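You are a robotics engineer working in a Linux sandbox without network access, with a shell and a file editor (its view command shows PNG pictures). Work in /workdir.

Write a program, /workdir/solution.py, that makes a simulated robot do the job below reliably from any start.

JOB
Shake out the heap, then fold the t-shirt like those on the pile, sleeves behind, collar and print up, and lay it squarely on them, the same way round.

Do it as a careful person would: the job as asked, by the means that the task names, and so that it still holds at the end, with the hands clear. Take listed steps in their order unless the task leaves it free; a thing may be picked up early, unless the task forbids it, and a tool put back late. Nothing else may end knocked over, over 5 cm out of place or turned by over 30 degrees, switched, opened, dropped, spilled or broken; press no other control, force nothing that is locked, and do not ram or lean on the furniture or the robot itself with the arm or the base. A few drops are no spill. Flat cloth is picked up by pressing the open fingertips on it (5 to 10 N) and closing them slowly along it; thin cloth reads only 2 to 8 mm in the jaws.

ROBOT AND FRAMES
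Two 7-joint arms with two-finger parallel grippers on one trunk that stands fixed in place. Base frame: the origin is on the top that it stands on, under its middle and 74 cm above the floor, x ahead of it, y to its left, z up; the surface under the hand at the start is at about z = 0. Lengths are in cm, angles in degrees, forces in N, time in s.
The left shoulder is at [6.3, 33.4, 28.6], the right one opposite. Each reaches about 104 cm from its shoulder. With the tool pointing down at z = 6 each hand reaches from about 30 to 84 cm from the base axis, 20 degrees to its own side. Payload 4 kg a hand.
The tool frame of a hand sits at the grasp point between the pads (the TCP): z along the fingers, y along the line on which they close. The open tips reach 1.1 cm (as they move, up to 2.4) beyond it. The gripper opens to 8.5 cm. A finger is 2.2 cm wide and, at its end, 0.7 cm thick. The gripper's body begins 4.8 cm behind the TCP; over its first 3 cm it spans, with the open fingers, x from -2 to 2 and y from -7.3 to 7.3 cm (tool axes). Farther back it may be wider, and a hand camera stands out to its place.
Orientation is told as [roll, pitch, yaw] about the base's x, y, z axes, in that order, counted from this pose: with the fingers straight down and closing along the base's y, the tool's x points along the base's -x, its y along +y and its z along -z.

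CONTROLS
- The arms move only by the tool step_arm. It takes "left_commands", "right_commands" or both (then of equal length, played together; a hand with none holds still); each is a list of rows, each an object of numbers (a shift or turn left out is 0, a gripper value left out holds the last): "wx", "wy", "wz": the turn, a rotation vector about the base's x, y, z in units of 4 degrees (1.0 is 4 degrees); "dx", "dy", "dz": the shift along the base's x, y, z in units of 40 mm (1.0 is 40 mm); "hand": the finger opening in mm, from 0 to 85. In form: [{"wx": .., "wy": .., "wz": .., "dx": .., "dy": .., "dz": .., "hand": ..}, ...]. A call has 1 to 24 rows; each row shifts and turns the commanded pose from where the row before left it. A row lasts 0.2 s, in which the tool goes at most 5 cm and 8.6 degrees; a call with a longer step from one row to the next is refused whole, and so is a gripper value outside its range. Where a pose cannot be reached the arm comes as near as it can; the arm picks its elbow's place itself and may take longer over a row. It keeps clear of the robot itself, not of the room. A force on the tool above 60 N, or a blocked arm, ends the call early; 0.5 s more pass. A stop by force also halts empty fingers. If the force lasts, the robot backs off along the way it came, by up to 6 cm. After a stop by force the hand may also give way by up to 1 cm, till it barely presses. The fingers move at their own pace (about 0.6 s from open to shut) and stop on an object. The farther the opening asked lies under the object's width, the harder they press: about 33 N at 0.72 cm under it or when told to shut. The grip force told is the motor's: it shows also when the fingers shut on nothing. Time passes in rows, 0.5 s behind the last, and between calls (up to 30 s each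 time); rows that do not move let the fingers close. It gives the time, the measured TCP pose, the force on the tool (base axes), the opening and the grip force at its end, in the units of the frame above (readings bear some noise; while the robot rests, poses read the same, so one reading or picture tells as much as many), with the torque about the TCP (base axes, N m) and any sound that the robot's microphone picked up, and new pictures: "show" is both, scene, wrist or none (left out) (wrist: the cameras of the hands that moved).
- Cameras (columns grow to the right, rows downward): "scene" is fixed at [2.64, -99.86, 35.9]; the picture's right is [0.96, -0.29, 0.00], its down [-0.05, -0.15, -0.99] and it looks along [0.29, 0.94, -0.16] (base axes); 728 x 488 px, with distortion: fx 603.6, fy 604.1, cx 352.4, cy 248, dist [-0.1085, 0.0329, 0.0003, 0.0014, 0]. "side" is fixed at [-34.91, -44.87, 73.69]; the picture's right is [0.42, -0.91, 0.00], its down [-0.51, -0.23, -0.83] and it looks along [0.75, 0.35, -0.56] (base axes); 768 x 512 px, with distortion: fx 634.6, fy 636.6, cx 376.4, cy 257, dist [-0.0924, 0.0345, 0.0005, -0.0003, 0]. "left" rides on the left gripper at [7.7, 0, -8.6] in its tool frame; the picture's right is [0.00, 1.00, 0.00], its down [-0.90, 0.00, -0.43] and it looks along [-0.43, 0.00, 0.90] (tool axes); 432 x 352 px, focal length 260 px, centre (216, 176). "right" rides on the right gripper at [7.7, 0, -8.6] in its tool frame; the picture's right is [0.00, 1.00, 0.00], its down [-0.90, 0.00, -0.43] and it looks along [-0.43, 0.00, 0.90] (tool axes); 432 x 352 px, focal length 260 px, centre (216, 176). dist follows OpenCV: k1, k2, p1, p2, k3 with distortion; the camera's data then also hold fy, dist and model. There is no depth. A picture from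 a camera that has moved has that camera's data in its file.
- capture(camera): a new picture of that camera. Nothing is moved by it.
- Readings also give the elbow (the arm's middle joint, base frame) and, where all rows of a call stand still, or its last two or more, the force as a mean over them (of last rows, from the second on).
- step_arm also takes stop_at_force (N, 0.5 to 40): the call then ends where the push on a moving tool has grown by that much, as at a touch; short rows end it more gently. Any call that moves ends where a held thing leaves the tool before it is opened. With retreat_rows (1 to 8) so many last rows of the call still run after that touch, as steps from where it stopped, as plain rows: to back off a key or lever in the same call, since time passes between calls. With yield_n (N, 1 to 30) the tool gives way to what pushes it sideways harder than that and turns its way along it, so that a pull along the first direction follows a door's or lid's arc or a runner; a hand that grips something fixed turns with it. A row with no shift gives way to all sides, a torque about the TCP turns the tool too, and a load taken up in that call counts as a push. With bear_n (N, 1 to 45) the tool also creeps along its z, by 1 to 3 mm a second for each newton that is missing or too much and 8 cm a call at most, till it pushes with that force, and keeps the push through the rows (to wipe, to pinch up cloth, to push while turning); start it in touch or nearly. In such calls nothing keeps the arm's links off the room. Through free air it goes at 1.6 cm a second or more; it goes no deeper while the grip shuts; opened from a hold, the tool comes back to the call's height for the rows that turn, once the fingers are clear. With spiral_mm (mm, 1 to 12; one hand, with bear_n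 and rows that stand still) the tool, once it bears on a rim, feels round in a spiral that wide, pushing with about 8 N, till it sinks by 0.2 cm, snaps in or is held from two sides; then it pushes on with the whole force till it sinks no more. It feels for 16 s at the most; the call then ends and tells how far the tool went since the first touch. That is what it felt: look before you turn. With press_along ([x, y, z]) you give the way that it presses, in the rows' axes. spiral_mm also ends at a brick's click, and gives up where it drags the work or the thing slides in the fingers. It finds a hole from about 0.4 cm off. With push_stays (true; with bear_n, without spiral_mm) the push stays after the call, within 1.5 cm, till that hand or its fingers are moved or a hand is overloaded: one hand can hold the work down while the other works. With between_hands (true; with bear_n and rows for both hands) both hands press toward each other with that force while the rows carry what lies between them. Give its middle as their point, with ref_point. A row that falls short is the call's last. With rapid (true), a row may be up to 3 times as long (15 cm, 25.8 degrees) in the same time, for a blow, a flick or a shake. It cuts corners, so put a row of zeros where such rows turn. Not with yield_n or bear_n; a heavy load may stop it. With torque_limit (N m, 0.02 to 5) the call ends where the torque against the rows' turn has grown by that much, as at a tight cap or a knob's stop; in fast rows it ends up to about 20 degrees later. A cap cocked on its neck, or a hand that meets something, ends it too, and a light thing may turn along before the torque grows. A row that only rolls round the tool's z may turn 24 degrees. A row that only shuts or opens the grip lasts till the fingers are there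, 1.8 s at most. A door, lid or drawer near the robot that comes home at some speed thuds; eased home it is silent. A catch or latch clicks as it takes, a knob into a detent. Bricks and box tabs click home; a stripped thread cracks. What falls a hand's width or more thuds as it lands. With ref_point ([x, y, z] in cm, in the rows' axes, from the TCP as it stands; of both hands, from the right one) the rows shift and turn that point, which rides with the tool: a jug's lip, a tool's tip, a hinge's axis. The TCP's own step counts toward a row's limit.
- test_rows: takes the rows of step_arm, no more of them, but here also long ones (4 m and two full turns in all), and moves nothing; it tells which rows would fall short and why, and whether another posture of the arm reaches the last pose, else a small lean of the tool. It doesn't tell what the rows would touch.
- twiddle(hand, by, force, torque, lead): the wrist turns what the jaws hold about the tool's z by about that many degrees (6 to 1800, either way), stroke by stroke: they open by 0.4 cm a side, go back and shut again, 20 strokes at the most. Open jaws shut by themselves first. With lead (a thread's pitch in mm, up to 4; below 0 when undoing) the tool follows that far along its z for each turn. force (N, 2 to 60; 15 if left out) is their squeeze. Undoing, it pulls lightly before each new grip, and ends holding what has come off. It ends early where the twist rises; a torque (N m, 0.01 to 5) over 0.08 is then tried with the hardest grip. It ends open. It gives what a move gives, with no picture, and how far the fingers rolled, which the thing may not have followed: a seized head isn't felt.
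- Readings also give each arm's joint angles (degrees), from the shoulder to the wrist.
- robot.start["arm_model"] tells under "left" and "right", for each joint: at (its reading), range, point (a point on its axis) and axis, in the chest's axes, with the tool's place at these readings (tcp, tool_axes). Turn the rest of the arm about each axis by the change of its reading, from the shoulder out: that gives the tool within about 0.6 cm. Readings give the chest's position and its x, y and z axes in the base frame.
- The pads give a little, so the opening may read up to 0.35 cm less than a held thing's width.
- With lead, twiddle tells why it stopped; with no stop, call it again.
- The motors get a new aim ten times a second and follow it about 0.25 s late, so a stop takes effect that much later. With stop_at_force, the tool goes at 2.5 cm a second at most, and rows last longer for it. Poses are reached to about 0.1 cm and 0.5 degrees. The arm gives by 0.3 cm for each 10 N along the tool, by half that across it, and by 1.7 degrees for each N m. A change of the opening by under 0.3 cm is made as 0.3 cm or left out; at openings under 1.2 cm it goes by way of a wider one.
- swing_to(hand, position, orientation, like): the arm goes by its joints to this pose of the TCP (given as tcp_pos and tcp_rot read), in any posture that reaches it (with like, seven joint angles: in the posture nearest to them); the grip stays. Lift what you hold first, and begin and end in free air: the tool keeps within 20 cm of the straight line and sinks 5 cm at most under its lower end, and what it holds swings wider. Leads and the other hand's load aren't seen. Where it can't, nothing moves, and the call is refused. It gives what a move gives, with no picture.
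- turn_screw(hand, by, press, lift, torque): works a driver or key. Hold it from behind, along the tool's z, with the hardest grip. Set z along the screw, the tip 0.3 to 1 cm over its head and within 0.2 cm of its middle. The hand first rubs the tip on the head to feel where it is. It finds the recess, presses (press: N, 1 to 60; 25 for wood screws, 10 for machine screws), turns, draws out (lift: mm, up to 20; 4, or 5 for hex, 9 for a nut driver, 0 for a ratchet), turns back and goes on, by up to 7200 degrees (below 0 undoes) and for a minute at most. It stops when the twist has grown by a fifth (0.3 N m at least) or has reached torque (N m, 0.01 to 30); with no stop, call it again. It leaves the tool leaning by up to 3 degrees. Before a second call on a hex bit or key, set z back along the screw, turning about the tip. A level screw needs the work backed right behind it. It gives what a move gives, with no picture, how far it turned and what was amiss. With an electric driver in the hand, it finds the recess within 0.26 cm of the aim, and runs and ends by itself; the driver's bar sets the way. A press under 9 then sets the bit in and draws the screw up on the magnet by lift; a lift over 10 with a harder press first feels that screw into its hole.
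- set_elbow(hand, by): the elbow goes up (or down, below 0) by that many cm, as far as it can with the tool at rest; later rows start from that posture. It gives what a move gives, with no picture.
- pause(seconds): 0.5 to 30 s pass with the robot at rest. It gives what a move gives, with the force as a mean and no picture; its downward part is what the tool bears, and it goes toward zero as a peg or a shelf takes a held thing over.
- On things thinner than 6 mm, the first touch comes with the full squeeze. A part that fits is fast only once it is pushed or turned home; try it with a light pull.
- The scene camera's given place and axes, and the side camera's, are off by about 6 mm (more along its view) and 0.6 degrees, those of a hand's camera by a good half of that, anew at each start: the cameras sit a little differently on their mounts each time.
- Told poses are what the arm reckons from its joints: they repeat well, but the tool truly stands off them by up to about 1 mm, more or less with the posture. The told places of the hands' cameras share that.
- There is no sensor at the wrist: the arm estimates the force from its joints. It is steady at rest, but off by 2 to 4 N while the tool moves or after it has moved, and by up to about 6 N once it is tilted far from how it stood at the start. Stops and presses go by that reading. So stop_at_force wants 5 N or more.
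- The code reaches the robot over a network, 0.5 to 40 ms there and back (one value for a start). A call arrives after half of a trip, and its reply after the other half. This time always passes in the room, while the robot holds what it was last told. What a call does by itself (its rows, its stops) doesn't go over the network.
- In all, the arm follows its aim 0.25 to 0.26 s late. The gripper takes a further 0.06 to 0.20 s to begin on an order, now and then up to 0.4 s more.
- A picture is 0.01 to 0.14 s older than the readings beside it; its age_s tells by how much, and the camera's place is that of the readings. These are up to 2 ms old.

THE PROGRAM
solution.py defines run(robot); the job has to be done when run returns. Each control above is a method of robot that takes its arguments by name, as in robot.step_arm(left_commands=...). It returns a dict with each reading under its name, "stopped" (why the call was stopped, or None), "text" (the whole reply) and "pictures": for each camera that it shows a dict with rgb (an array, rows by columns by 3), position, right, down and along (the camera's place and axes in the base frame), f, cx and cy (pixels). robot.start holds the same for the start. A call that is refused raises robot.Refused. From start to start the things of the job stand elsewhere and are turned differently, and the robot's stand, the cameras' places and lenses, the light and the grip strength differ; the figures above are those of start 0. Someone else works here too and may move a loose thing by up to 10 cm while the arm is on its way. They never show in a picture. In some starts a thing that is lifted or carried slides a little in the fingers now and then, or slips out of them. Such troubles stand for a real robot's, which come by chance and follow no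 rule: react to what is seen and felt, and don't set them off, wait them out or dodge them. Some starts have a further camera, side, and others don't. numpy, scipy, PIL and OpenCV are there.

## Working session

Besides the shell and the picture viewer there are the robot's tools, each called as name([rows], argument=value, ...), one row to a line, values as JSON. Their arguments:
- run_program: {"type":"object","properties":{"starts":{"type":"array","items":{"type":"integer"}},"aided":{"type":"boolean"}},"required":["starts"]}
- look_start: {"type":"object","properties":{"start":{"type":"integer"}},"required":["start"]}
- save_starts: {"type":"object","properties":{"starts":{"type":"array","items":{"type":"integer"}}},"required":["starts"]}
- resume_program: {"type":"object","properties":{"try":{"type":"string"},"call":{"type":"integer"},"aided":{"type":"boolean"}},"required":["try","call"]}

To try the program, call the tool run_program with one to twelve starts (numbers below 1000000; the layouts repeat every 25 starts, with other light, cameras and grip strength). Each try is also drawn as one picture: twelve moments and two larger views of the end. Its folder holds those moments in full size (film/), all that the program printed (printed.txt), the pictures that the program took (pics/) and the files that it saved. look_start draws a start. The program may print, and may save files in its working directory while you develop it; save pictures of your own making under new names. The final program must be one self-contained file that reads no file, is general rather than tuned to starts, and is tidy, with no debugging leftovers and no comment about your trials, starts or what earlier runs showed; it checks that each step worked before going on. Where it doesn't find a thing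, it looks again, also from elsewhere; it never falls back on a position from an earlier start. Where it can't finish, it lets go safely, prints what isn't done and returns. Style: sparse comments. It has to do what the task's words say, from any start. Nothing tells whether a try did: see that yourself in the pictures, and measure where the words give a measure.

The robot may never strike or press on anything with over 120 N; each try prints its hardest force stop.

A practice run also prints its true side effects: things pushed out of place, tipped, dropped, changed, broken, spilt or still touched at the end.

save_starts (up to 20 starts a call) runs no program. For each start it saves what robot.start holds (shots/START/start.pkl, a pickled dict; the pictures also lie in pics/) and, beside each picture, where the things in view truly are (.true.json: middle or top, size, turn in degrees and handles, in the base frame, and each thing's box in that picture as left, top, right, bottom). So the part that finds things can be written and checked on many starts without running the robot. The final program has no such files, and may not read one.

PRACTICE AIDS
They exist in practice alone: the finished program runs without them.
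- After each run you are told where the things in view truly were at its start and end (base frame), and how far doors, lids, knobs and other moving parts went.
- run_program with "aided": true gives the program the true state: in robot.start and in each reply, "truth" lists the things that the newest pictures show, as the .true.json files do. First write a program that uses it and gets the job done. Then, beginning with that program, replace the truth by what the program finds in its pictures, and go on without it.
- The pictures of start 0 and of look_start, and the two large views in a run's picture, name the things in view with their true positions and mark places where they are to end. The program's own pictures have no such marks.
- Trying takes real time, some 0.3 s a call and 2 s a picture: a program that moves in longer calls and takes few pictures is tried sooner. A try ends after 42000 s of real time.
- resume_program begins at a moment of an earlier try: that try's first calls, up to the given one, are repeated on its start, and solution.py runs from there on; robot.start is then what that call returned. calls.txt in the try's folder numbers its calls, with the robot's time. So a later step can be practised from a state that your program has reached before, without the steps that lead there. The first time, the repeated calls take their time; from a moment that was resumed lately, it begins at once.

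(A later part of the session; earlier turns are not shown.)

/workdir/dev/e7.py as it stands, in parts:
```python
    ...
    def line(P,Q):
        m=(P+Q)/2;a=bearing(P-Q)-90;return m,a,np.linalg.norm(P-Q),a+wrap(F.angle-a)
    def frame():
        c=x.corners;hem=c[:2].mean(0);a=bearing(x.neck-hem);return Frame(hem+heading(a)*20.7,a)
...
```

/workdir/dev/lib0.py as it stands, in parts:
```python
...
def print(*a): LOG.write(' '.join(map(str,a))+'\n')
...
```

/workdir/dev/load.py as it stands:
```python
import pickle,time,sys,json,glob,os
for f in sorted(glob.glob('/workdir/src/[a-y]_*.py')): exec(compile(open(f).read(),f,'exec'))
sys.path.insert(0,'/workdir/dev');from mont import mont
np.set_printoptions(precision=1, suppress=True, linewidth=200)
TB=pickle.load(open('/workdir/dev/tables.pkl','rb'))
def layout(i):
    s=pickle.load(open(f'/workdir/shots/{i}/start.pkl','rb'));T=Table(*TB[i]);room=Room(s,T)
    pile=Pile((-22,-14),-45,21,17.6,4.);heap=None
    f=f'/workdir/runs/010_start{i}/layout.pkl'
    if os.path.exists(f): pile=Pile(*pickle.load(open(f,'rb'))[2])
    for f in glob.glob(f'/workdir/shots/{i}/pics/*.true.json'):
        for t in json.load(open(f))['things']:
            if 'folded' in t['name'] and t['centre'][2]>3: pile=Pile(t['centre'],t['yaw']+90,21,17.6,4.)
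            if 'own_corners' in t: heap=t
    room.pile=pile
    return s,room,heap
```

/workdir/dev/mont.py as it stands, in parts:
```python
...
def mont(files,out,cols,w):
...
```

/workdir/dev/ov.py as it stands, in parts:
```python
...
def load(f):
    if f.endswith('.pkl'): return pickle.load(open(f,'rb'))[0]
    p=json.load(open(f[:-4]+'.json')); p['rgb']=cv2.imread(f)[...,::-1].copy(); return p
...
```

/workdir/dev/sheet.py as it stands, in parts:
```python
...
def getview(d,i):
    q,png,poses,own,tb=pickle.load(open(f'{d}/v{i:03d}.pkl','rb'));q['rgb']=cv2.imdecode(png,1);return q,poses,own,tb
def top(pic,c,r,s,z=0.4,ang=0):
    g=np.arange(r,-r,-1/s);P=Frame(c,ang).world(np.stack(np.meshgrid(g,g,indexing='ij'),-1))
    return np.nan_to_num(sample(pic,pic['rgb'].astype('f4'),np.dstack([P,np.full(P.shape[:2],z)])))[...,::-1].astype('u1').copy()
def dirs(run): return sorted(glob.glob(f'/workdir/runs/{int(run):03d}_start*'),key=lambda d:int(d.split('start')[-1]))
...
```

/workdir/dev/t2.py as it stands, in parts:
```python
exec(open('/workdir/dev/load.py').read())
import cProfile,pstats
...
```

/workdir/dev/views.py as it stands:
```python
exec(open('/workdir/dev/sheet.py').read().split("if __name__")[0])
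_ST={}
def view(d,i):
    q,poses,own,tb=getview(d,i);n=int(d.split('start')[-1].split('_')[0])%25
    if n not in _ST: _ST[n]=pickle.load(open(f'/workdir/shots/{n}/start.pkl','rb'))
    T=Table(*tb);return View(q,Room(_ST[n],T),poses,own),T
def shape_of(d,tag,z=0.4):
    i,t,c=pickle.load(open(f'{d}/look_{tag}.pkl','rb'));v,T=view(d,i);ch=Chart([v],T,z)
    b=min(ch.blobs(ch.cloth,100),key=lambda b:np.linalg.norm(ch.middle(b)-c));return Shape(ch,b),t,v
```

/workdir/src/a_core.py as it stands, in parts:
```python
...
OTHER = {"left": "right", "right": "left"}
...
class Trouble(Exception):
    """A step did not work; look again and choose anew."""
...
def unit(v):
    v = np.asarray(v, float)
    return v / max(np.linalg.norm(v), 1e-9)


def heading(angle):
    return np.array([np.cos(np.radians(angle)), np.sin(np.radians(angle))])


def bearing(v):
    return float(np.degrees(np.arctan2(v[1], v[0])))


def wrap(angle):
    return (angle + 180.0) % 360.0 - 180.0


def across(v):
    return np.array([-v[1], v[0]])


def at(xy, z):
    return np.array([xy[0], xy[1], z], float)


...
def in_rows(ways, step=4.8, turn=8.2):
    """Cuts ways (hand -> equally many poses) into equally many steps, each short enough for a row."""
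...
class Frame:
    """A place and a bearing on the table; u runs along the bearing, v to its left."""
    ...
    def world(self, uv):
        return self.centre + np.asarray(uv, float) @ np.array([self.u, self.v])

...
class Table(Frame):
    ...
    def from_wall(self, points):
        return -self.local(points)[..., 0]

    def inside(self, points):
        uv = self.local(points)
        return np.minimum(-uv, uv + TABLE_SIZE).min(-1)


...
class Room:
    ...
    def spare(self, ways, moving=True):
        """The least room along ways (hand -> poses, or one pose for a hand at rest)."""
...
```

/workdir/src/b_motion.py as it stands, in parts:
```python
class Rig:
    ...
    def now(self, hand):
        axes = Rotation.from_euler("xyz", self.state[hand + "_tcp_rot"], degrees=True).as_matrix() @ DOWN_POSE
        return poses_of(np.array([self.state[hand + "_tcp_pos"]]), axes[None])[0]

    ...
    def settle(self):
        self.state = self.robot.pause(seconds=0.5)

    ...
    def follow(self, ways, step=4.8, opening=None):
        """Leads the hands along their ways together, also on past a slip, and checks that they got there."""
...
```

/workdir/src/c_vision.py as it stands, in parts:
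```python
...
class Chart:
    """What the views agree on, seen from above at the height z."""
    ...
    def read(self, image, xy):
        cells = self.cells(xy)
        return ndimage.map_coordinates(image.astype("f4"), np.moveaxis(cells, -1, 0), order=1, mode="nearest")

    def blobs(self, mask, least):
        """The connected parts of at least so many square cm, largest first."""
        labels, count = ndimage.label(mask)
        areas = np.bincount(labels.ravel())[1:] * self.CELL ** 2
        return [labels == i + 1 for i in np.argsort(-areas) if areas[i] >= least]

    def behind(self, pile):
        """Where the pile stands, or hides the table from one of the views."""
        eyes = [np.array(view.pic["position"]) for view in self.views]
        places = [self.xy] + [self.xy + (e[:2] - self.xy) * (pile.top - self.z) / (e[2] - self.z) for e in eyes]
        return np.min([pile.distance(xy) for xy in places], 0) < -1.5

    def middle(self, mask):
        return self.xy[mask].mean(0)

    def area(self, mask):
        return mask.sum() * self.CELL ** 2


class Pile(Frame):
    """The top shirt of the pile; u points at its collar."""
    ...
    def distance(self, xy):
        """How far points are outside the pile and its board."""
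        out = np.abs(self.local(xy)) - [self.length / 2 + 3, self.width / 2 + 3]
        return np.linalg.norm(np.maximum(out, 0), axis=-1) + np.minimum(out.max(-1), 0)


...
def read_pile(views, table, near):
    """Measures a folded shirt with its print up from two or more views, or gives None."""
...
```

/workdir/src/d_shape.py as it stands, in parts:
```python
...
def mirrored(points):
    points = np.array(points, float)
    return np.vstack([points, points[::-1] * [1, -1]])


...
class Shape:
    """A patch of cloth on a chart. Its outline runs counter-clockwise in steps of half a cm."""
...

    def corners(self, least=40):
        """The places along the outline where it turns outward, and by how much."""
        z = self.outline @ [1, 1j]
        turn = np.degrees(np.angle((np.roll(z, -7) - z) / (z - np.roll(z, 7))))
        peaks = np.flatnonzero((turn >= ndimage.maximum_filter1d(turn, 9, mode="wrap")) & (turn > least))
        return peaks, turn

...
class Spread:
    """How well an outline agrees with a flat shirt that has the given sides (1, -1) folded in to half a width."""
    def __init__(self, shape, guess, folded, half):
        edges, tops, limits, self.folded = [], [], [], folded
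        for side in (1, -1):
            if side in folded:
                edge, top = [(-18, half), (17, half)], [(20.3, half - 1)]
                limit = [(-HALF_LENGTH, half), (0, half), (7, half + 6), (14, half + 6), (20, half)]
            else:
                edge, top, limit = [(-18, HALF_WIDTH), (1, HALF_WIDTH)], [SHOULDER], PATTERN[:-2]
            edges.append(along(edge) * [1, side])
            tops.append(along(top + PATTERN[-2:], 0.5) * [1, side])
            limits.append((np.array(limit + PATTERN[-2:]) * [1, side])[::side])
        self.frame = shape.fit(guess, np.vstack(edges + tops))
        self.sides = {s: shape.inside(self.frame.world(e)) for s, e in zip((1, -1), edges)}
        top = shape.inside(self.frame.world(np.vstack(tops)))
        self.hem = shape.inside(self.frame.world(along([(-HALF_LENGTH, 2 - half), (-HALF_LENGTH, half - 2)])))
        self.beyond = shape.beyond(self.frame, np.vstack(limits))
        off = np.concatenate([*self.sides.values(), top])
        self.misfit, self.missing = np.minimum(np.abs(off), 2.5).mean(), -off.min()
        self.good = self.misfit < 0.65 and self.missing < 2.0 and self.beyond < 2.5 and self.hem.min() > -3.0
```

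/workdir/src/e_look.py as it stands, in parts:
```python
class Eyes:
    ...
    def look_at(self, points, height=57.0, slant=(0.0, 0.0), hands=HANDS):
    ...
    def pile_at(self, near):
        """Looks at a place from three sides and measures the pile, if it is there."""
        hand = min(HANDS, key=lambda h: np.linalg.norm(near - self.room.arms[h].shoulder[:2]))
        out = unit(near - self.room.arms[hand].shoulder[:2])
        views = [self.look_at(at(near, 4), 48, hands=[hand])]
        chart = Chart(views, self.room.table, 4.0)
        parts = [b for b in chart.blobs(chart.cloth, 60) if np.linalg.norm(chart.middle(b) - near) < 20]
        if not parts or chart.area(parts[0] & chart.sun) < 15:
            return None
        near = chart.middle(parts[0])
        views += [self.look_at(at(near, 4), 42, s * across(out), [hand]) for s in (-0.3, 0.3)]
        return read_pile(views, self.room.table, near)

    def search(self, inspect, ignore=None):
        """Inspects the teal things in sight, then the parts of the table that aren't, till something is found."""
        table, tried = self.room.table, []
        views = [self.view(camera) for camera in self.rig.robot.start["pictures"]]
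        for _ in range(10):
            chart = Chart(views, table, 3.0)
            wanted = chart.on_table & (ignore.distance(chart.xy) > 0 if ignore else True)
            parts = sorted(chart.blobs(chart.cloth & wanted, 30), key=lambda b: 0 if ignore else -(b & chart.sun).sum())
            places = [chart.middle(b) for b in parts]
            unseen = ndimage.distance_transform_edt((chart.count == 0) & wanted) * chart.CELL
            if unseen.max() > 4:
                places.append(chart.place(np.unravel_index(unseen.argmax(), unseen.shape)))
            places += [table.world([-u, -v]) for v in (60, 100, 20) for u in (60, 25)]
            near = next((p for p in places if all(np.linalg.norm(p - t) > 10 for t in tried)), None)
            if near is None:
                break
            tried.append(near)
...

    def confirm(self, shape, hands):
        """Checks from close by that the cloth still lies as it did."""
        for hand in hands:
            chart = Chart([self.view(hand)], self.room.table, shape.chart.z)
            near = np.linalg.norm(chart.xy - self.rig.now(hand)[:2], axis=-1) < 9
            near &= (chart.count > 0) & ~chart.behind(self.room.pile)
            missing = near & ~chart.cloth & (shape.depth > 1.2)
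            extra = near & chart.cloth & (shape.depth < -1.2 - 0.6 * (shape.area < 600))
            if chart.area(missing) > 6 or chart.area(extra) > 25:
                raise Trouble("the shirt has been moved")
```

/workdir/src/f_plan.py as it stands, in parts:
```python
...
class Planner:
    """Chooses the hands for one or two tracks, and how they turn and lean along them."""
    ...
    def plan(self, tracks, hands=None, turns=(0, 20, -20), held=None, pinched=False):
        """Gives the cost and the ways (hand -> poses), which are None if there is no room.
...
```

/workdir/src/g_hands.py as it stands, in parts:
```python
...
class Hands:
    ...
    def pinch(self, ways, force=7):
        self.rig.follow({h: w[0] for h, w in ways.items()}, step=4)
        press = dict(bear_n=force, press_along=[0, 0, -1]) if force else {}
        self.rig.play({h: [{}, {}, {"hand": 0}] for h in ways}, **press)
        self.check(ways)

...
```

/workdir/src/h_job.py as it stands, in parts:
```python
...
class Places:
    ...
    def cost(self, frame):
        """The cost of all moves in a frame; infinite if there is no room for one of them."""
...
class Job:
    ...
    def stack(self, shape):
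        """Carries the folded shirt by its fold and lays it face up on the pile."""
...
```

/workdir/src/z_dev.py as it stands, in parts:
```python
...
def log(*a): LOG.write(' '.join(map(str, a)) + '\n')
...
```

View /workdir/dev/a.png

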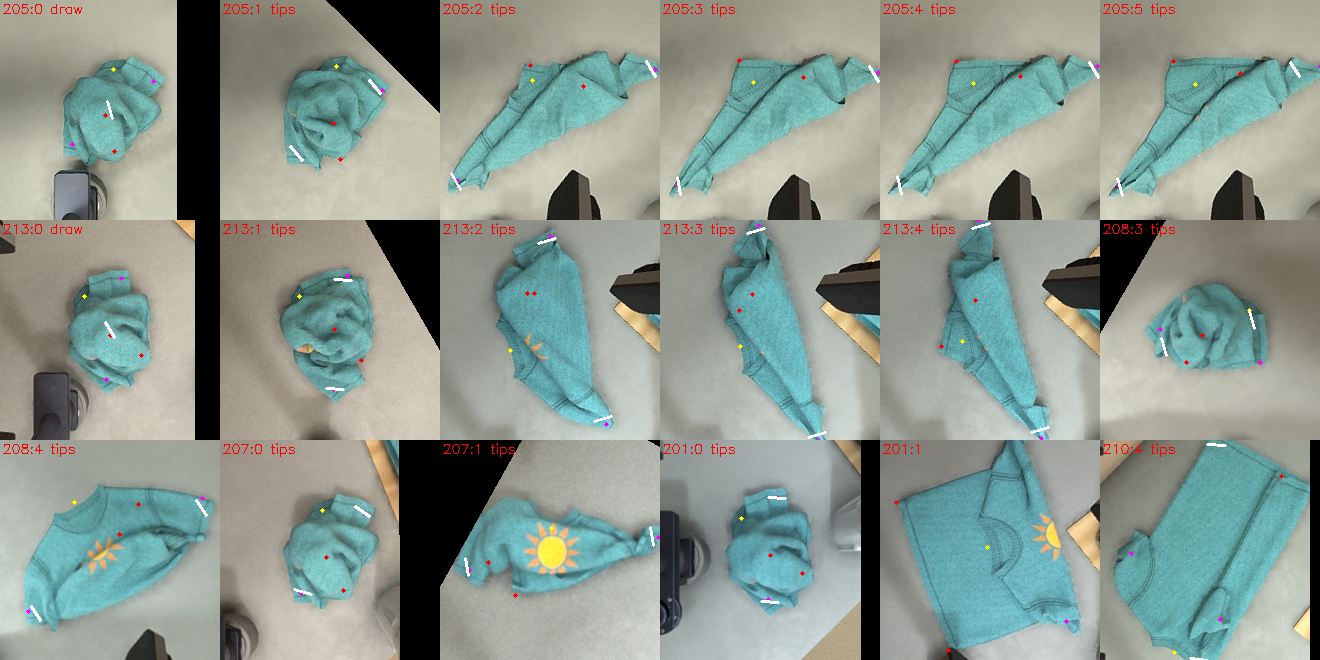

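```bash
cd /workdir; cat >> dev/views.py <<'E'
def shape_at(run,n,k,z=0.4):
    d=f'/workdir/runs/{run:03d}_start{n}';o,ids,_=pickle.load(open(f'{d}/shape_{k}.pkl','rb'));vs=[view(d,i) for i in ids]
    ch=Chart([v for v,_ in vs],vs[0][1],z);c=o.mean(0)
    return Shape(ch,min(ch.blobs(ch.cloth,100),key=lambda b:np.linalg.norm(ch.middle(b)-c)))
E
cat > /tmp/t.py <<'E'
exec(open('/workdir/dev/views.py').read())
for n,k,F,fo in [(203,5,((35,4.4),118),{1,-1}),(205,9,((41.8,-3),211),{1,-1}),(210,4,((38.6,-9.1),150),{1}),(210,3,((38.6,-9.1),150),{1}),(204,4,((32.5,0),256),set())]:
    s=shape_at(15,n,k);half=pickle.load(open(f'/workdir/runs/015_start{n}/pile.pkl','rb'))['width']/2
    p=Spread(s,Frame(*F),frozenset(fo),half)
    print(n,k,round(half,1),p.frame.centre,round(p.frame.angle),f'misfit {p.misfit:.2f} missing {p.missing:.1f} beyond {p.beyond:.1f} hem {p.hem.min():.1f}..{p.hem.max():.1f}',[np.percentile(v,[0,50,100]).round(1) for v in p.sides.values()])
E
python3 /tmp/t.py; grep -h PILE runs/015*/log.txt | cut -c1-60 | tr '\n' ' '; python3 dev/tile.py 15 28 5 5 204:2,3,4 215:3 208:6 213:6,9 210:2 205:7 203:3
```

```text
203 5 8.9 [35.1  4.3] 116 misfit 0.63 missing 2.7 beyond 0.9 hem -0.1..0.9 [array([-0.9, -0.1,  0.7]), array([-2.7, -1.3,  1.9])]
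205 9 8.9 [42.  -4.2] 205 misfit 0.59 missing 2.2 beyond 1.2 hem -0.9..1.3 [array([-2.2, -1.4, -0. ]), array([-0.9, -0.3,  0.1])]
210 4 9.3 [39.6 -9.6] 147 misfit 0.62 missing 2.0 beyond 1.5 hem -1.3..0.1 [array([-2. , -0.6,  0.4]), array([-0.6, -0.2,  0.4])]
210 3 9.3 [38.6 -9.1] 149 misfit 0.54 missing 1.5 beyond 1.3 hem 0.3..1.3 [array([-1.2, -0.4,  0. ]), array([-0.4, -0.3, -0.2])]
204 4 9.3 [33.4  1.6] 256 misfit 0.19 missing 1.0 beyond 1.0 hem -3.0..-2.9 [array([-1. ,  0. ,  0.1]), array([-0.2,  0.1,  0.2])]
PILE [ 15.4 -56.8] [12.  21.8 18.1  4.9] PILE [ 16.  -56.9] [11.8 22.3 18.2  4.1] PILE [ 27.8 -40. ] [38.9 21.9 18.2  5.3] PILE [-23.5 -11.9] [-20.   22.7  19.2   3.1] PILE [-23.3 -11.9] [-20.6  22.4  19.1   3.4] PILE [-21.8 -16.8] [-69.1  21.2  17.9   5.3] PILE [ 39.1 -41.9] [27.  22.2 18.5  4.5] PILE [ 17.1 -57. ] [12.9 21.8 17.8  4.5] PILE [ 35.4 -41. ] [24.  21.7 17.9  4.9] PILE [ 37.1 -40.6] [22.9 21.7 17.5  4.8] PILE [-22.  -17.4] [-63.9  22.1  18.8   4.3] PILE [-22.3 -17.5] [-64.   22.5  18.9   4. ] PILE [ 26.7 -41.3] [53.4 22.4 18.7  4.5] PILE [ 36.8 -38.8] [46.6 22.2 18.4  4.5] PILE [ 38.5 -49.8] [48.6 21.9 18.   4.6] PILE [-21.1 -18.4] [-63.7  23.1  19.    3. ] 
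```

View /workdir/dev/a.png

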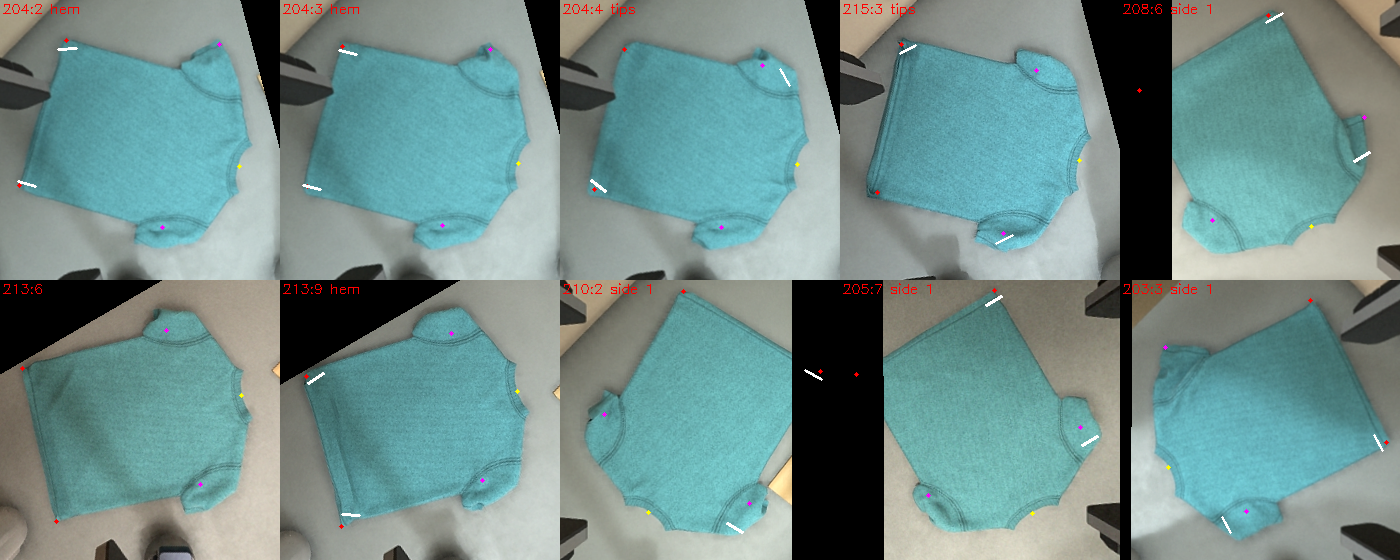

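```bash
cd /workdir; cat > /tmp/t.py <<'E'
exec(open('/workdir/dev/views.py').read())
ims=[]
def add(pic,c,ang,z):
    im=top(pic,c,15,14,z,ang);im=np.clip(im*(215/np.percentile(im,97)),0,255).astype('u1')
    for k in range(-10,15,5): cv2.line(im,(0,210+14*k),(12,210+14*k),(0,0,255),1);cv2.line(im,(210+14*k,408),(210+14*k,420),(0,0,255),1)
    cv2.rectangle(im,(int(210-9.45*14),int(210-11.45*14)),(int(210+9.45*14),int(210+11.45*14)),(0,0,255),1);ims.append(im)
d='/workdir/runs/015_start202'
add(getview(d,41)[0],(-23.3,-12.2),-21,4.4)
d='/workdir/runs/016_start202';add(getview(d,pickle.load(open(d+'/look_1.pkl','rb'))[0])[0],(47.8,2.8),316,2)
d='/workdir/runs/025_start202';i,t,c=pickle.load(open(d+'/look_1.pkl','rb'));add(getview(d,i)[0],c,316,2);print(t,pickle.load(open(d+'/look_0.pkl','rb'))[1]['centre'],c)
mont(ims,'/workdir/dev/a.png',3,420)
for f in glob.glob('/workdir/shots/2/pics/*side.true.json'): print([t for t in json.load(open(f))['things'] if 'folded' in t['name']])
E
python3 /tmp/t.py; grep -h release runs/025*/log.txt | cut -c1-100
```

```text
#13 [166s t=278.1] step_arm/1 run>tow>release  r [24.6, 25.2, 4.0] F[-0.6, -0.2, 0.4] w3.44/0.0 q[71
#14 [174s t=280.0] step_arm/3 run>tow>release  r [24.6, 25.3, 14.0] F[0.3, 0.2, -0.2] w3.48/0.0 q[71Traceback (most recent call last):
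  File "/tmp/t.py", line 10, in <module>
    d='/workdir/runs/025_start202';i,t,c=pickle.load(open(d+'/look_1.pkl','rb'));add(getview(d,i)[0],c,316,2);print(t,pickle.load(open(d+'/look_0.pkl','rb'))[1]['centre'],c)
                                                                                                                                  ~~~~^^^^^^^^^^^^^^^^^^^^^^
FileNotFoundError: [Errno 2] No such file or directory: '/workdir/runs/025_start202/look_0.pkl'
```

View /workdir/dev/a.png

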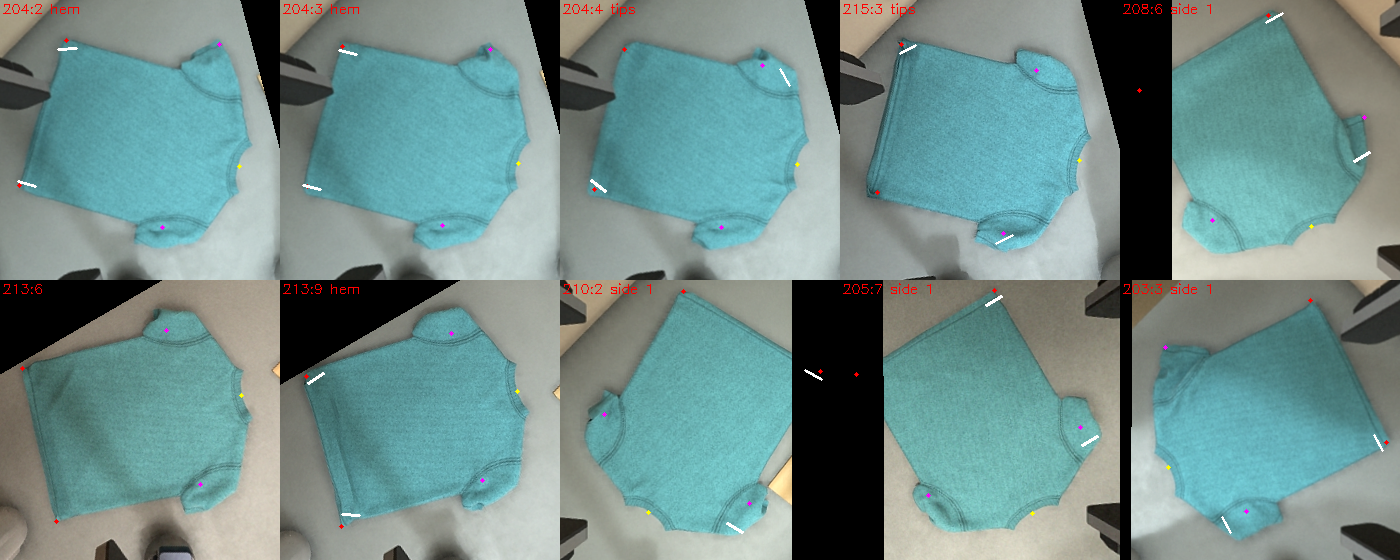

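```bash
cd /workdir; sed -i "s|print(t,pickle.load(open(d+'/look_0.pkl','rb'))\[1\]\['centre'\],c)|print(t['centre'],pickle.load(open('/workdir/runs/016_start202/look_1.pkl','rb'))[1]['centre'],c)|" /tmp/t.py; python3 /tmp/t.py
```

```text
[31.5, 18.5, 1.3] [47.1, 3.6, 1.4] [31.5 18.8]
[]
```

View /workdir/dev/a.png

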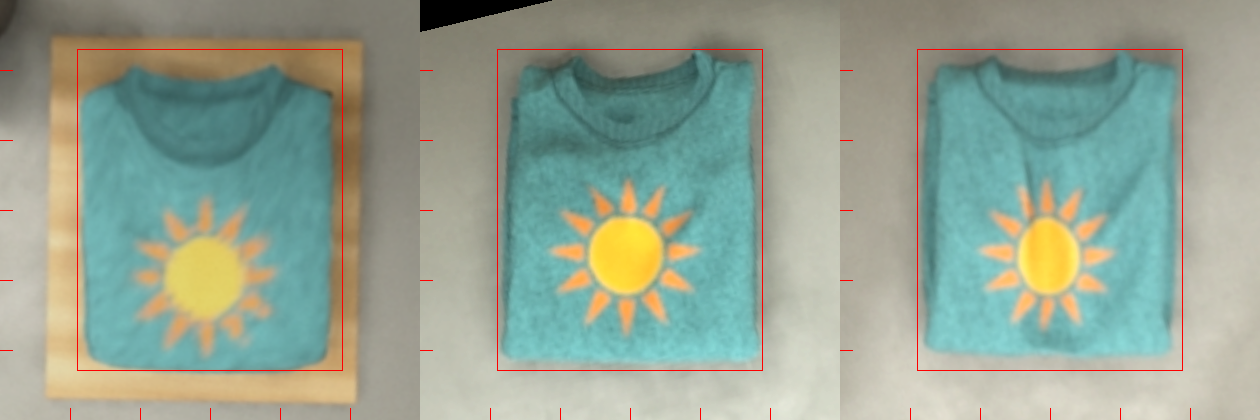

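```bash
cd /workdir; cp -r src src_v15; cat > src/f_tow.py <<'E'


class Tow:
    """Plans how one hand draws the folded shirt by its fold over the table and up onto the pile.

    The shirt follows like a trailer whose axle lies some way behind the pinch. Turns shift its layers, so they cost.
    """

    AXLE, PARTS, STEPS = 17.0, 8, 3

    def __init__(self, room, hand, start):
        """The start is a frame on the pinch, with u toward the collar."""
        self.room, self.shoulder, self.start = room, room.arms[hand].shoulder[:2], start
        pile = self.pile = room.pile
        self.goal = pile.world((1.2 - (pile.length - 0.6) / 2, 0))
        self.posts = np.array([(0, 0)] + [arm.shoulder[:2] for arm in room.arms.values()])
        self.corners = np.array([(u, v * pile.width / 2) for u in (0, -pile.length) for v in (1, -1)]) @ [1, 1j]

    def path(self, x):
        """The pinch's places, the bearings of travel and the axle's way so far, for the parts' lengths and turns."""
        lengths, turns = (np.r_[0, np.repeat(p / self.STEPS, self.STEPS)] for p in np.split(x, 2))
        angles = self.start.angle + 180 + np.cumsum(turns)
        axle = self.start.world((self.AXLE, 0)) + np.cumsum(lengths[:, None] * heading(angles - turns / 2).T, 0)
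        return axle + self.AXLE * heading(angles).T, angles, np.cumsum(lengths)

    def outline(self, xy, angles):
        z = (xy @ [1, 1j])[:, None] + self.corners * np.exp(1j * np.radians(angles))[:, None]
        return np.stack([z.real, z.imag], -1)

    def faults(self, x, turn):
        room, pile, (lengths, turns) = self.room, self.pile, np.split(x, 2)
        xy, angles, gone = self.path(x)
        corners = self.outline(xy, angles)
        posts = (self.posts @ [1, 1j] - (xy @ [1, 1j])[:, None]) * np.exp(-1j * np.radians(angles))[:, None]
        beside = np.maximum(np.abs(posts.real + pile.length / 2) - pile.length / 2, 0), np.abs(posts.imag) - pile.width / 2
        gaps = np.hypot(beside[0], np.maximum(beside[1], 0)) + np.minimum(beside[1], 0) * np.exp(-beside[0])
        reach, left = np.linalg.norm(xy - self.shoulder, axis=1), gone[-1] - gone
        short = [1.5 * (7 - gaps), 2 - room.table.inside(corners), 13 - room.table.from_wall(xy), reach - 66,
                 2 * (16.5 - reach), 2 * (14 - np.linalg.norm(xy, axis=1)),
                 (1 - pile.distance(corners)) * np.clip(left / 10 - 4, 0, 1)[:, None]]
        late = 1 + 1.5 * np.exp(-(left[1::self.STEPS] / 22) ** 2)
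        return np.concatenate([10 * (xy[-1] - self.goal), [3 * (turns.sum() - turn)], 0.09 * lengths,
                               0.17 * late * turns / np.sqrt(lengths + 2), *[np.maximum(s, 0).ravel() for s in short]])

    def solve(self):
        """Gives a cost and the track."""
        turn, fits = wrap(self.pile.angle - self.start.angle), []
        toward = wrap(bearing(self.pile.world((30, 0)) - self.start.centre) - self.start.angle - 180)
        rest = wrap(turn - toward)
        length = np.linalg.norm(self.goal - self.start.centre) / self.PARTS
        for swerve in (0, 40, -40):
            turns = np.r_[[(toward + swerve) / 2] * 2, -swerve, -swerve, swerve, [rest / 3] * 3]
            fits.append(optimize.least_squares(self.faults, np.r_[[length] * self.PARTS, turns], args=(toward + rest,),
                                               bounds=(np.repeat([0.5, -120], self.PARTS), np.repeat([30, 120], self.PARTS)),
                                               x_scale=np.repeat([1, 4], self.PARTS), ftol=1e-3, max_nfev=40))
        fit = min(fits, key=lambda f: f.cost)
        return 2 * fit.cost, self.track(*self.path(fit.x)[:2])

    def track(self, xy, angles):
        """The hand stays low, and rises just enough for the fold to clear the pile."""
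        way = np.r_[0, np.cumsum(np.linalg.norm(np.diff(xy, axis=0), axis=1))]
        near = np.minimum(self.pile.distance(xy), self.pile.distance(self.outline(xy, angles)[:, :2]).min(1)) < 2
        meets = way[near.argmax()]
        z = np.interp(way, [0, 4, max(meets - 9, 5), max(meets - 1, 6)], [4, 6, 6, self.pile.top + 6.5])
        z = np.minimum(z, self.pile.top + 4.3 + 0.25 * (way[-1] - way))
        return np.c_[xy, z, angles + 90, 0 * xy]
E
cat > /tmp/t.py <<'E'
exec(open('/workdir/dev/load.py').read())
FR={'A':((40,-3),210),'B':((31,-3),270),'C':((37,6),150)};ims=[]
for i in [0,6,23,1,4,10,15,17,2,3,8,9,12,18,19,22]:
    s,room,_=layout(i);pile=room.pile;pile.length,pile.width,pile.top=22.5,18.6,4.7
    c,a=FR['C' if pile.centre[0]<0 else 'A' if pile.centre[0]<20 else 'B']
    if pile.centre[0]<0 and i%2: a=195
    t0=time.time();T=Tow(room,'right',Frame(c,a+180));cost,tr=T.solve();t1=time.time()
    pc,w=Planner(room).plan([tr],hands=('right',),turns=(0,))
    d=np.diff(tr[:,3]);print(i,f'cost {cost:.0f} turn+ {d[d>0].sum():.0f} turn- {d[d<0].sum():.0f} last30 {tr[-1,3]-tr[-9,3]:.0f} end err',tr[-1,:2]-T.goal,f'plan {pc:.0f}',f'{t1-t0:.1f}s {time.time()-t1:.1f}s', w and np.abs(w['right'][:,4:]).max().round())
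    im=np.full((340,340,3),255,'u1');px=lambda P:((np.array([35,75])-np.atleast_2d(P)[:,1::-1])*2.9).astype('i4')
    cv2.polylines(im,[px(room.table.world([(0,0),(-80,0),(-80,-120),(0,-120)]))],True,(0,0,0))
    for p in T.posts: cv2.circle(im,tuple(map(int,px(p)[0])),14,(90,90,90),-1)
    cv2.fillPoly(im,[px(pile.world(mirrored([(-11.3,9.3),(11.3,9.3)])))],(170,220,220))
    for o in T.outline(tr[:,:2],tr[:,3]-90)[::3]: cv2.polylines(im,[px(o[[0,1,3,2]])],True,(200,140,0))
    cv2.polylines(im,[px(tr)],False,(0,0,255));cv2.putText(im,str(i),(3,15),0,.5,(0,0,0));ims.append(im)
mont(ims,'/workdir/dev/a.png',6,230)
E
python3 /tmp/t.py
```

```text
0 cost 21 turn+ 67 turn- -86 last30 -51 end err [-0.  0.] plan 0 0.2s 0.0s 0.0
6 cost 29 turn+ 83 turn- -126 last30 -77 end err [0. 0.] plan 2 0.2s 0.0s 15.0
23 cost 29 turn+ 84 turn- -124 last30 -73 end err [0. 0.] plan 3 0.2s 0.0s 15.0
1 cost 19 turn+ 38 turn- -89 last30 -34 end err [-0. -0.] plan 3 0.2s 0.0s 12.0
4 cost 30 turn+ 69 turn- -132 last30 -70 end err [-0. -0.] plan 0 0.2s 0.0s 0.0
10 cost 11 turn+ 22 turn- -59 last30 -23 end err [-0. -0.] plan 4 0.2s 0.0s 13.0
15 cost 19 turn+ 47 turn- -89 last30 -47 end err [-0. -0.] plan 0 0.2s 0.0s 0.0
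17 cost 28 turn+ 59 turn- -128 last30 -77 end err [-0.  0.] plan 0 0.3s 0.0s 0.0
2 cost 15 turn+ 59 turn- -49 last30 -35 end err [-0.  0.] plan 22 0.2s 0.0s 27.0
3 cost 122 turn+ 46 turn- -130 last30 -98 end err [-0.  0.] plan 35 0.2s 0.0s 47.0
8 cost 138 turn+ 84 turn- -118 last30 -88 end err [-0.1  0.1] plan inf 0.2s 0.0s None
9 cost 46 turn+ 23 turn- -84 last30 -69 end err [-0.  0.] plan 16 0.2s 0.0s 26.0
12 cost 129 turn+ 70 turn- -98 last30 -83 end err [-0.   0.1] plan 24 0.2s 0.0s 34.0
18 cost 22 turn+ 60 turn- -51 last30 -36 end err [-0.  0.] plan 14 0.3s 0.0s 28.0
19 cost 139 turn+ 46 turn- -124 last30 -92 end err [-0.   0.1] plan 32 0.3s 0.0s 47.0
22 cost 14 turn+ 59 turn- -41 last30 -30 end err [0. 0.] plan 20 0.2s 0.0s 27.0
```

View /workdir/dev/a.png

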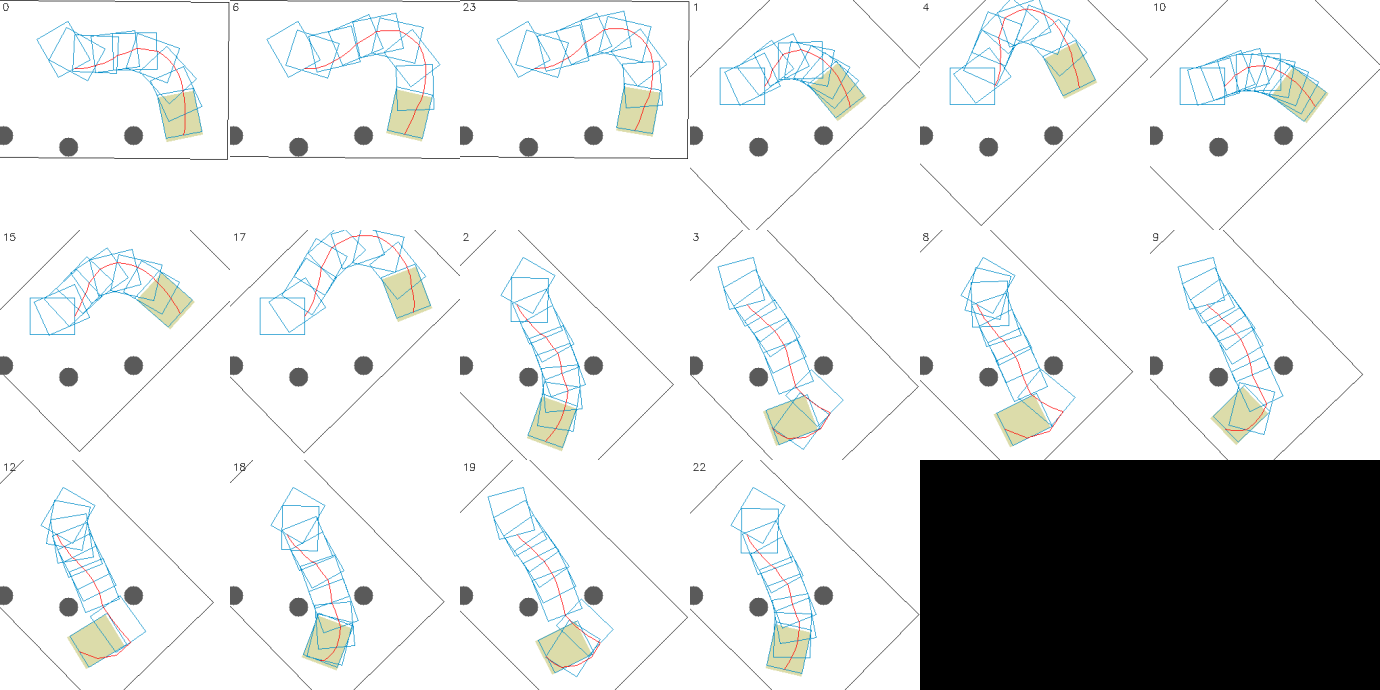

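```bash
cd /workdir; python3 - <<'E'
import re
def sub(f,a,b):
    s=open(f).read();assert a in s,(f,a);open(f,'w').write(s.replace(a,b,1))
f='src/e_look.py';s=open(f).read()
s=s[:s.index('    def confirm')]+'''    def confirm(self, shape, hands):
        """Checks from close by that the cloth still lies as it did."""
        if any(shape.has_moved(self.view(hand), self.room.pile) for hand in hands):
            raise Trouble("the shirt has been moved")
'''
open(f,'w').write(s)
sub(f,'''        near = chart.middle(parts[0])
        views += [self.look_at(at(near, 4), 42, s * across(out), [hand]) for s in (-0.3, 0.3)]
        return read_pile(views, self.room.table, near)
''','''        near = chart.middle(parts[0])
        if np.linalg.norm(views[0].pic["position"][:2] - near) > 7:
            views = [self.look_at(at(near, 4), 48, hands=[hand])]
        return read_pile(views + self.beside(hand, near), self.room.table, near)

    def beside(self, hand, near):
        """Two more views from either side. The hand only shifts, so that errors in the camera's aim cancel out."""
        rig, here = self.rig, self.rig.now(hand)
        pairs = [here + np.outer((1, -1), np.r_[far * heading(here[3] + 90 + turn), 0, 0, 0, 0]) + [0, 0, rise, 0, 0, 0]
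                 for far in (11, 7, 4) for turn in (0, 25, -25, 50, -50) for rise in (0, -6, 5)]
        for pair in pairs:
            if self.room.spare({**in_rows({hand: [here, *pair]}), OTHER[hand]: rig.now(OTHER[hand])}) > -0.5:
                views = []
                for station in pair:
                    rig.follow({hand: station})
                    rig.settle()
                    views.append(self.view(hand))
                return views
        return [self.look_at(at(near, 4), 42, s * heading(here[3] + 90), [hand]) for s in (-0.3, 0.3)]
''')
sub(f,"        out = unit(near - self.room.arms[hand].shoulder[:2])\n","")
sub('src/d_shape.py','''    def corners(self''','''    def has_moved(self, view, pile):
        """Whether a close view shows table where cloth was, or cloth where none was."""
        chart, eye = Chart([view], self.chart.table, self.chart.z), view.pic["position"]
        near = (np.linalg.norm(chart.xy - eye[:2], axis=-1) < 17) & (chart.count > 0) & ~chart.behind(pile)
        xy = chart.xy[near & chart.cloth]
        deepest = np.max([self.inside(xy + (eye[:2] - xy) * z / eye[2]) for z in (0, 2, 4, 6, 9)], 0)
        return chart.area(near & ~chart.cloth & (self.depth > 2.2)) > 8 or chart.area(deepest < -2.2) > 15

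    def corners(self''')
sub('src/d_shape.py',"self.good = self.misfit < 0.65 and self.missing < 2.0 and self.beyond < 2.5 and self.hem.min() > -3.0",
 "self.good = (self.misfit < 0.65 + 0.15 * len(folded) and self.missing < 2.0 + 0.6 * len(folded)\n                     and self.beyond < 2.5 and self.hem.min() > -3.5)")
E
cat > /tmp/t.py <<'E'
exec(open('/workdir/dev/views.py').read())
import re
for d in dirs(15):
    n=int(d.split('start')[-1]);p=pickle.load(open(d+'/pile.pkl','rb'));pile=Pile(p['centre'],p['angle'],p['length'],p['width'],p['top']);vid=-1;out=[]
    for l in open(d+'/log.txt'):
        if l.startswith('LOOK'): k=int(l.split()[1]);s=None
        if ' capture ' in l:
            vid+=1
            if 'confirm' in l:
                s=s or shape_at(15,n,k);v=view(d,vid)[0]
                chart, eye = Chart([v], s.chart.table, s.chart.z), v.pic["position"]
                near = (np.linalg.norm(chart.xy - eye[:2], axis=-1) < 17) & (chart.count > 0) & ~chart.behind(pile)
                xy = chart.xy[near & chart.cloth]
                deepest = np.max([s.inside(xy + (eye[:2] - xy) * z / eye[2]) for z in (0, 2, 4, 6, 9)], 0)
                a,b=chart.area(near & ~chart.cloth & (s.depth > 2.2)),chart.area(deepest < -2.2)
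                if a>2 or b>4: out.append(f'{k}/v{vid}:{a:.0f},{b:.0f}')
    print(n,*out)
E
time python3 /tmp/t.py
```

```text
200 0/v12:3,0 1/v15:6,0
201
202 2/v18:9,0 3/v22:9,0 4/v25:9,0 7/v36:7,0
203 1/v17:6,0 1/v18:7,0 2/v21:5,0
204 1/v15:6,0 7/v37:6,0 9/v43:6,0
205 1/v17:8,0 3/v23:4,0 5/v29:6,0 8/v39:8,0
207 0/v12:2,0 4/v27:10,0 5/v30:9,0 6/v33:6,0
208 1/v15:8,0 2/v18:8,0 7/v33:5,0
210 3/v22:15,0
213 5/v26:2,0 6/v30:8,0 7/v33:8,0
215 2/v18:9,0 2/v19:5,0 3/v22:8,0 4/v24:6,0 5/v27:5,0 7/v34:8,0 8/v36:8,0
219 1/v14:8,0 1/v15:11,0 2/v17:8,0 2/v18:10,0 3/v20:15,0 4/v22:9,0 4/v23:10,0 5/v25:8,0 5/v26:10,0 6/v29:10,0 7/v31:7,0 7/v32:10,0 8/v34:8,0 8/v35:10,0 9/v37:8,0 9/v38:10,0
real	0m30.131s
user	0m29.171s
sys	0m1.163s
```

```bash
cd /workdir; cat > /tmp/t.py <<'E'
exec(open('/workdir/dev/views.py').read())
ims=[]
for n,i in [(219,20),(210,22),(202,18),(207,27)]:
    v=view(f'/workdir/runs/015_start{n}',i)[0];im=v.pic['rgb'][...,::-1].copy();ims.append(im)
    m=np.zeros_like(im);m[v.layers[...,0]>.5]=255;m[np.isnan(v.layers[...,0])]=(0,0,200);ims.append(m)
mont(ims,'/workdir/dev/a.png',4,320)
E
python3 /tmp/t.py
```

```text
(no output)
```

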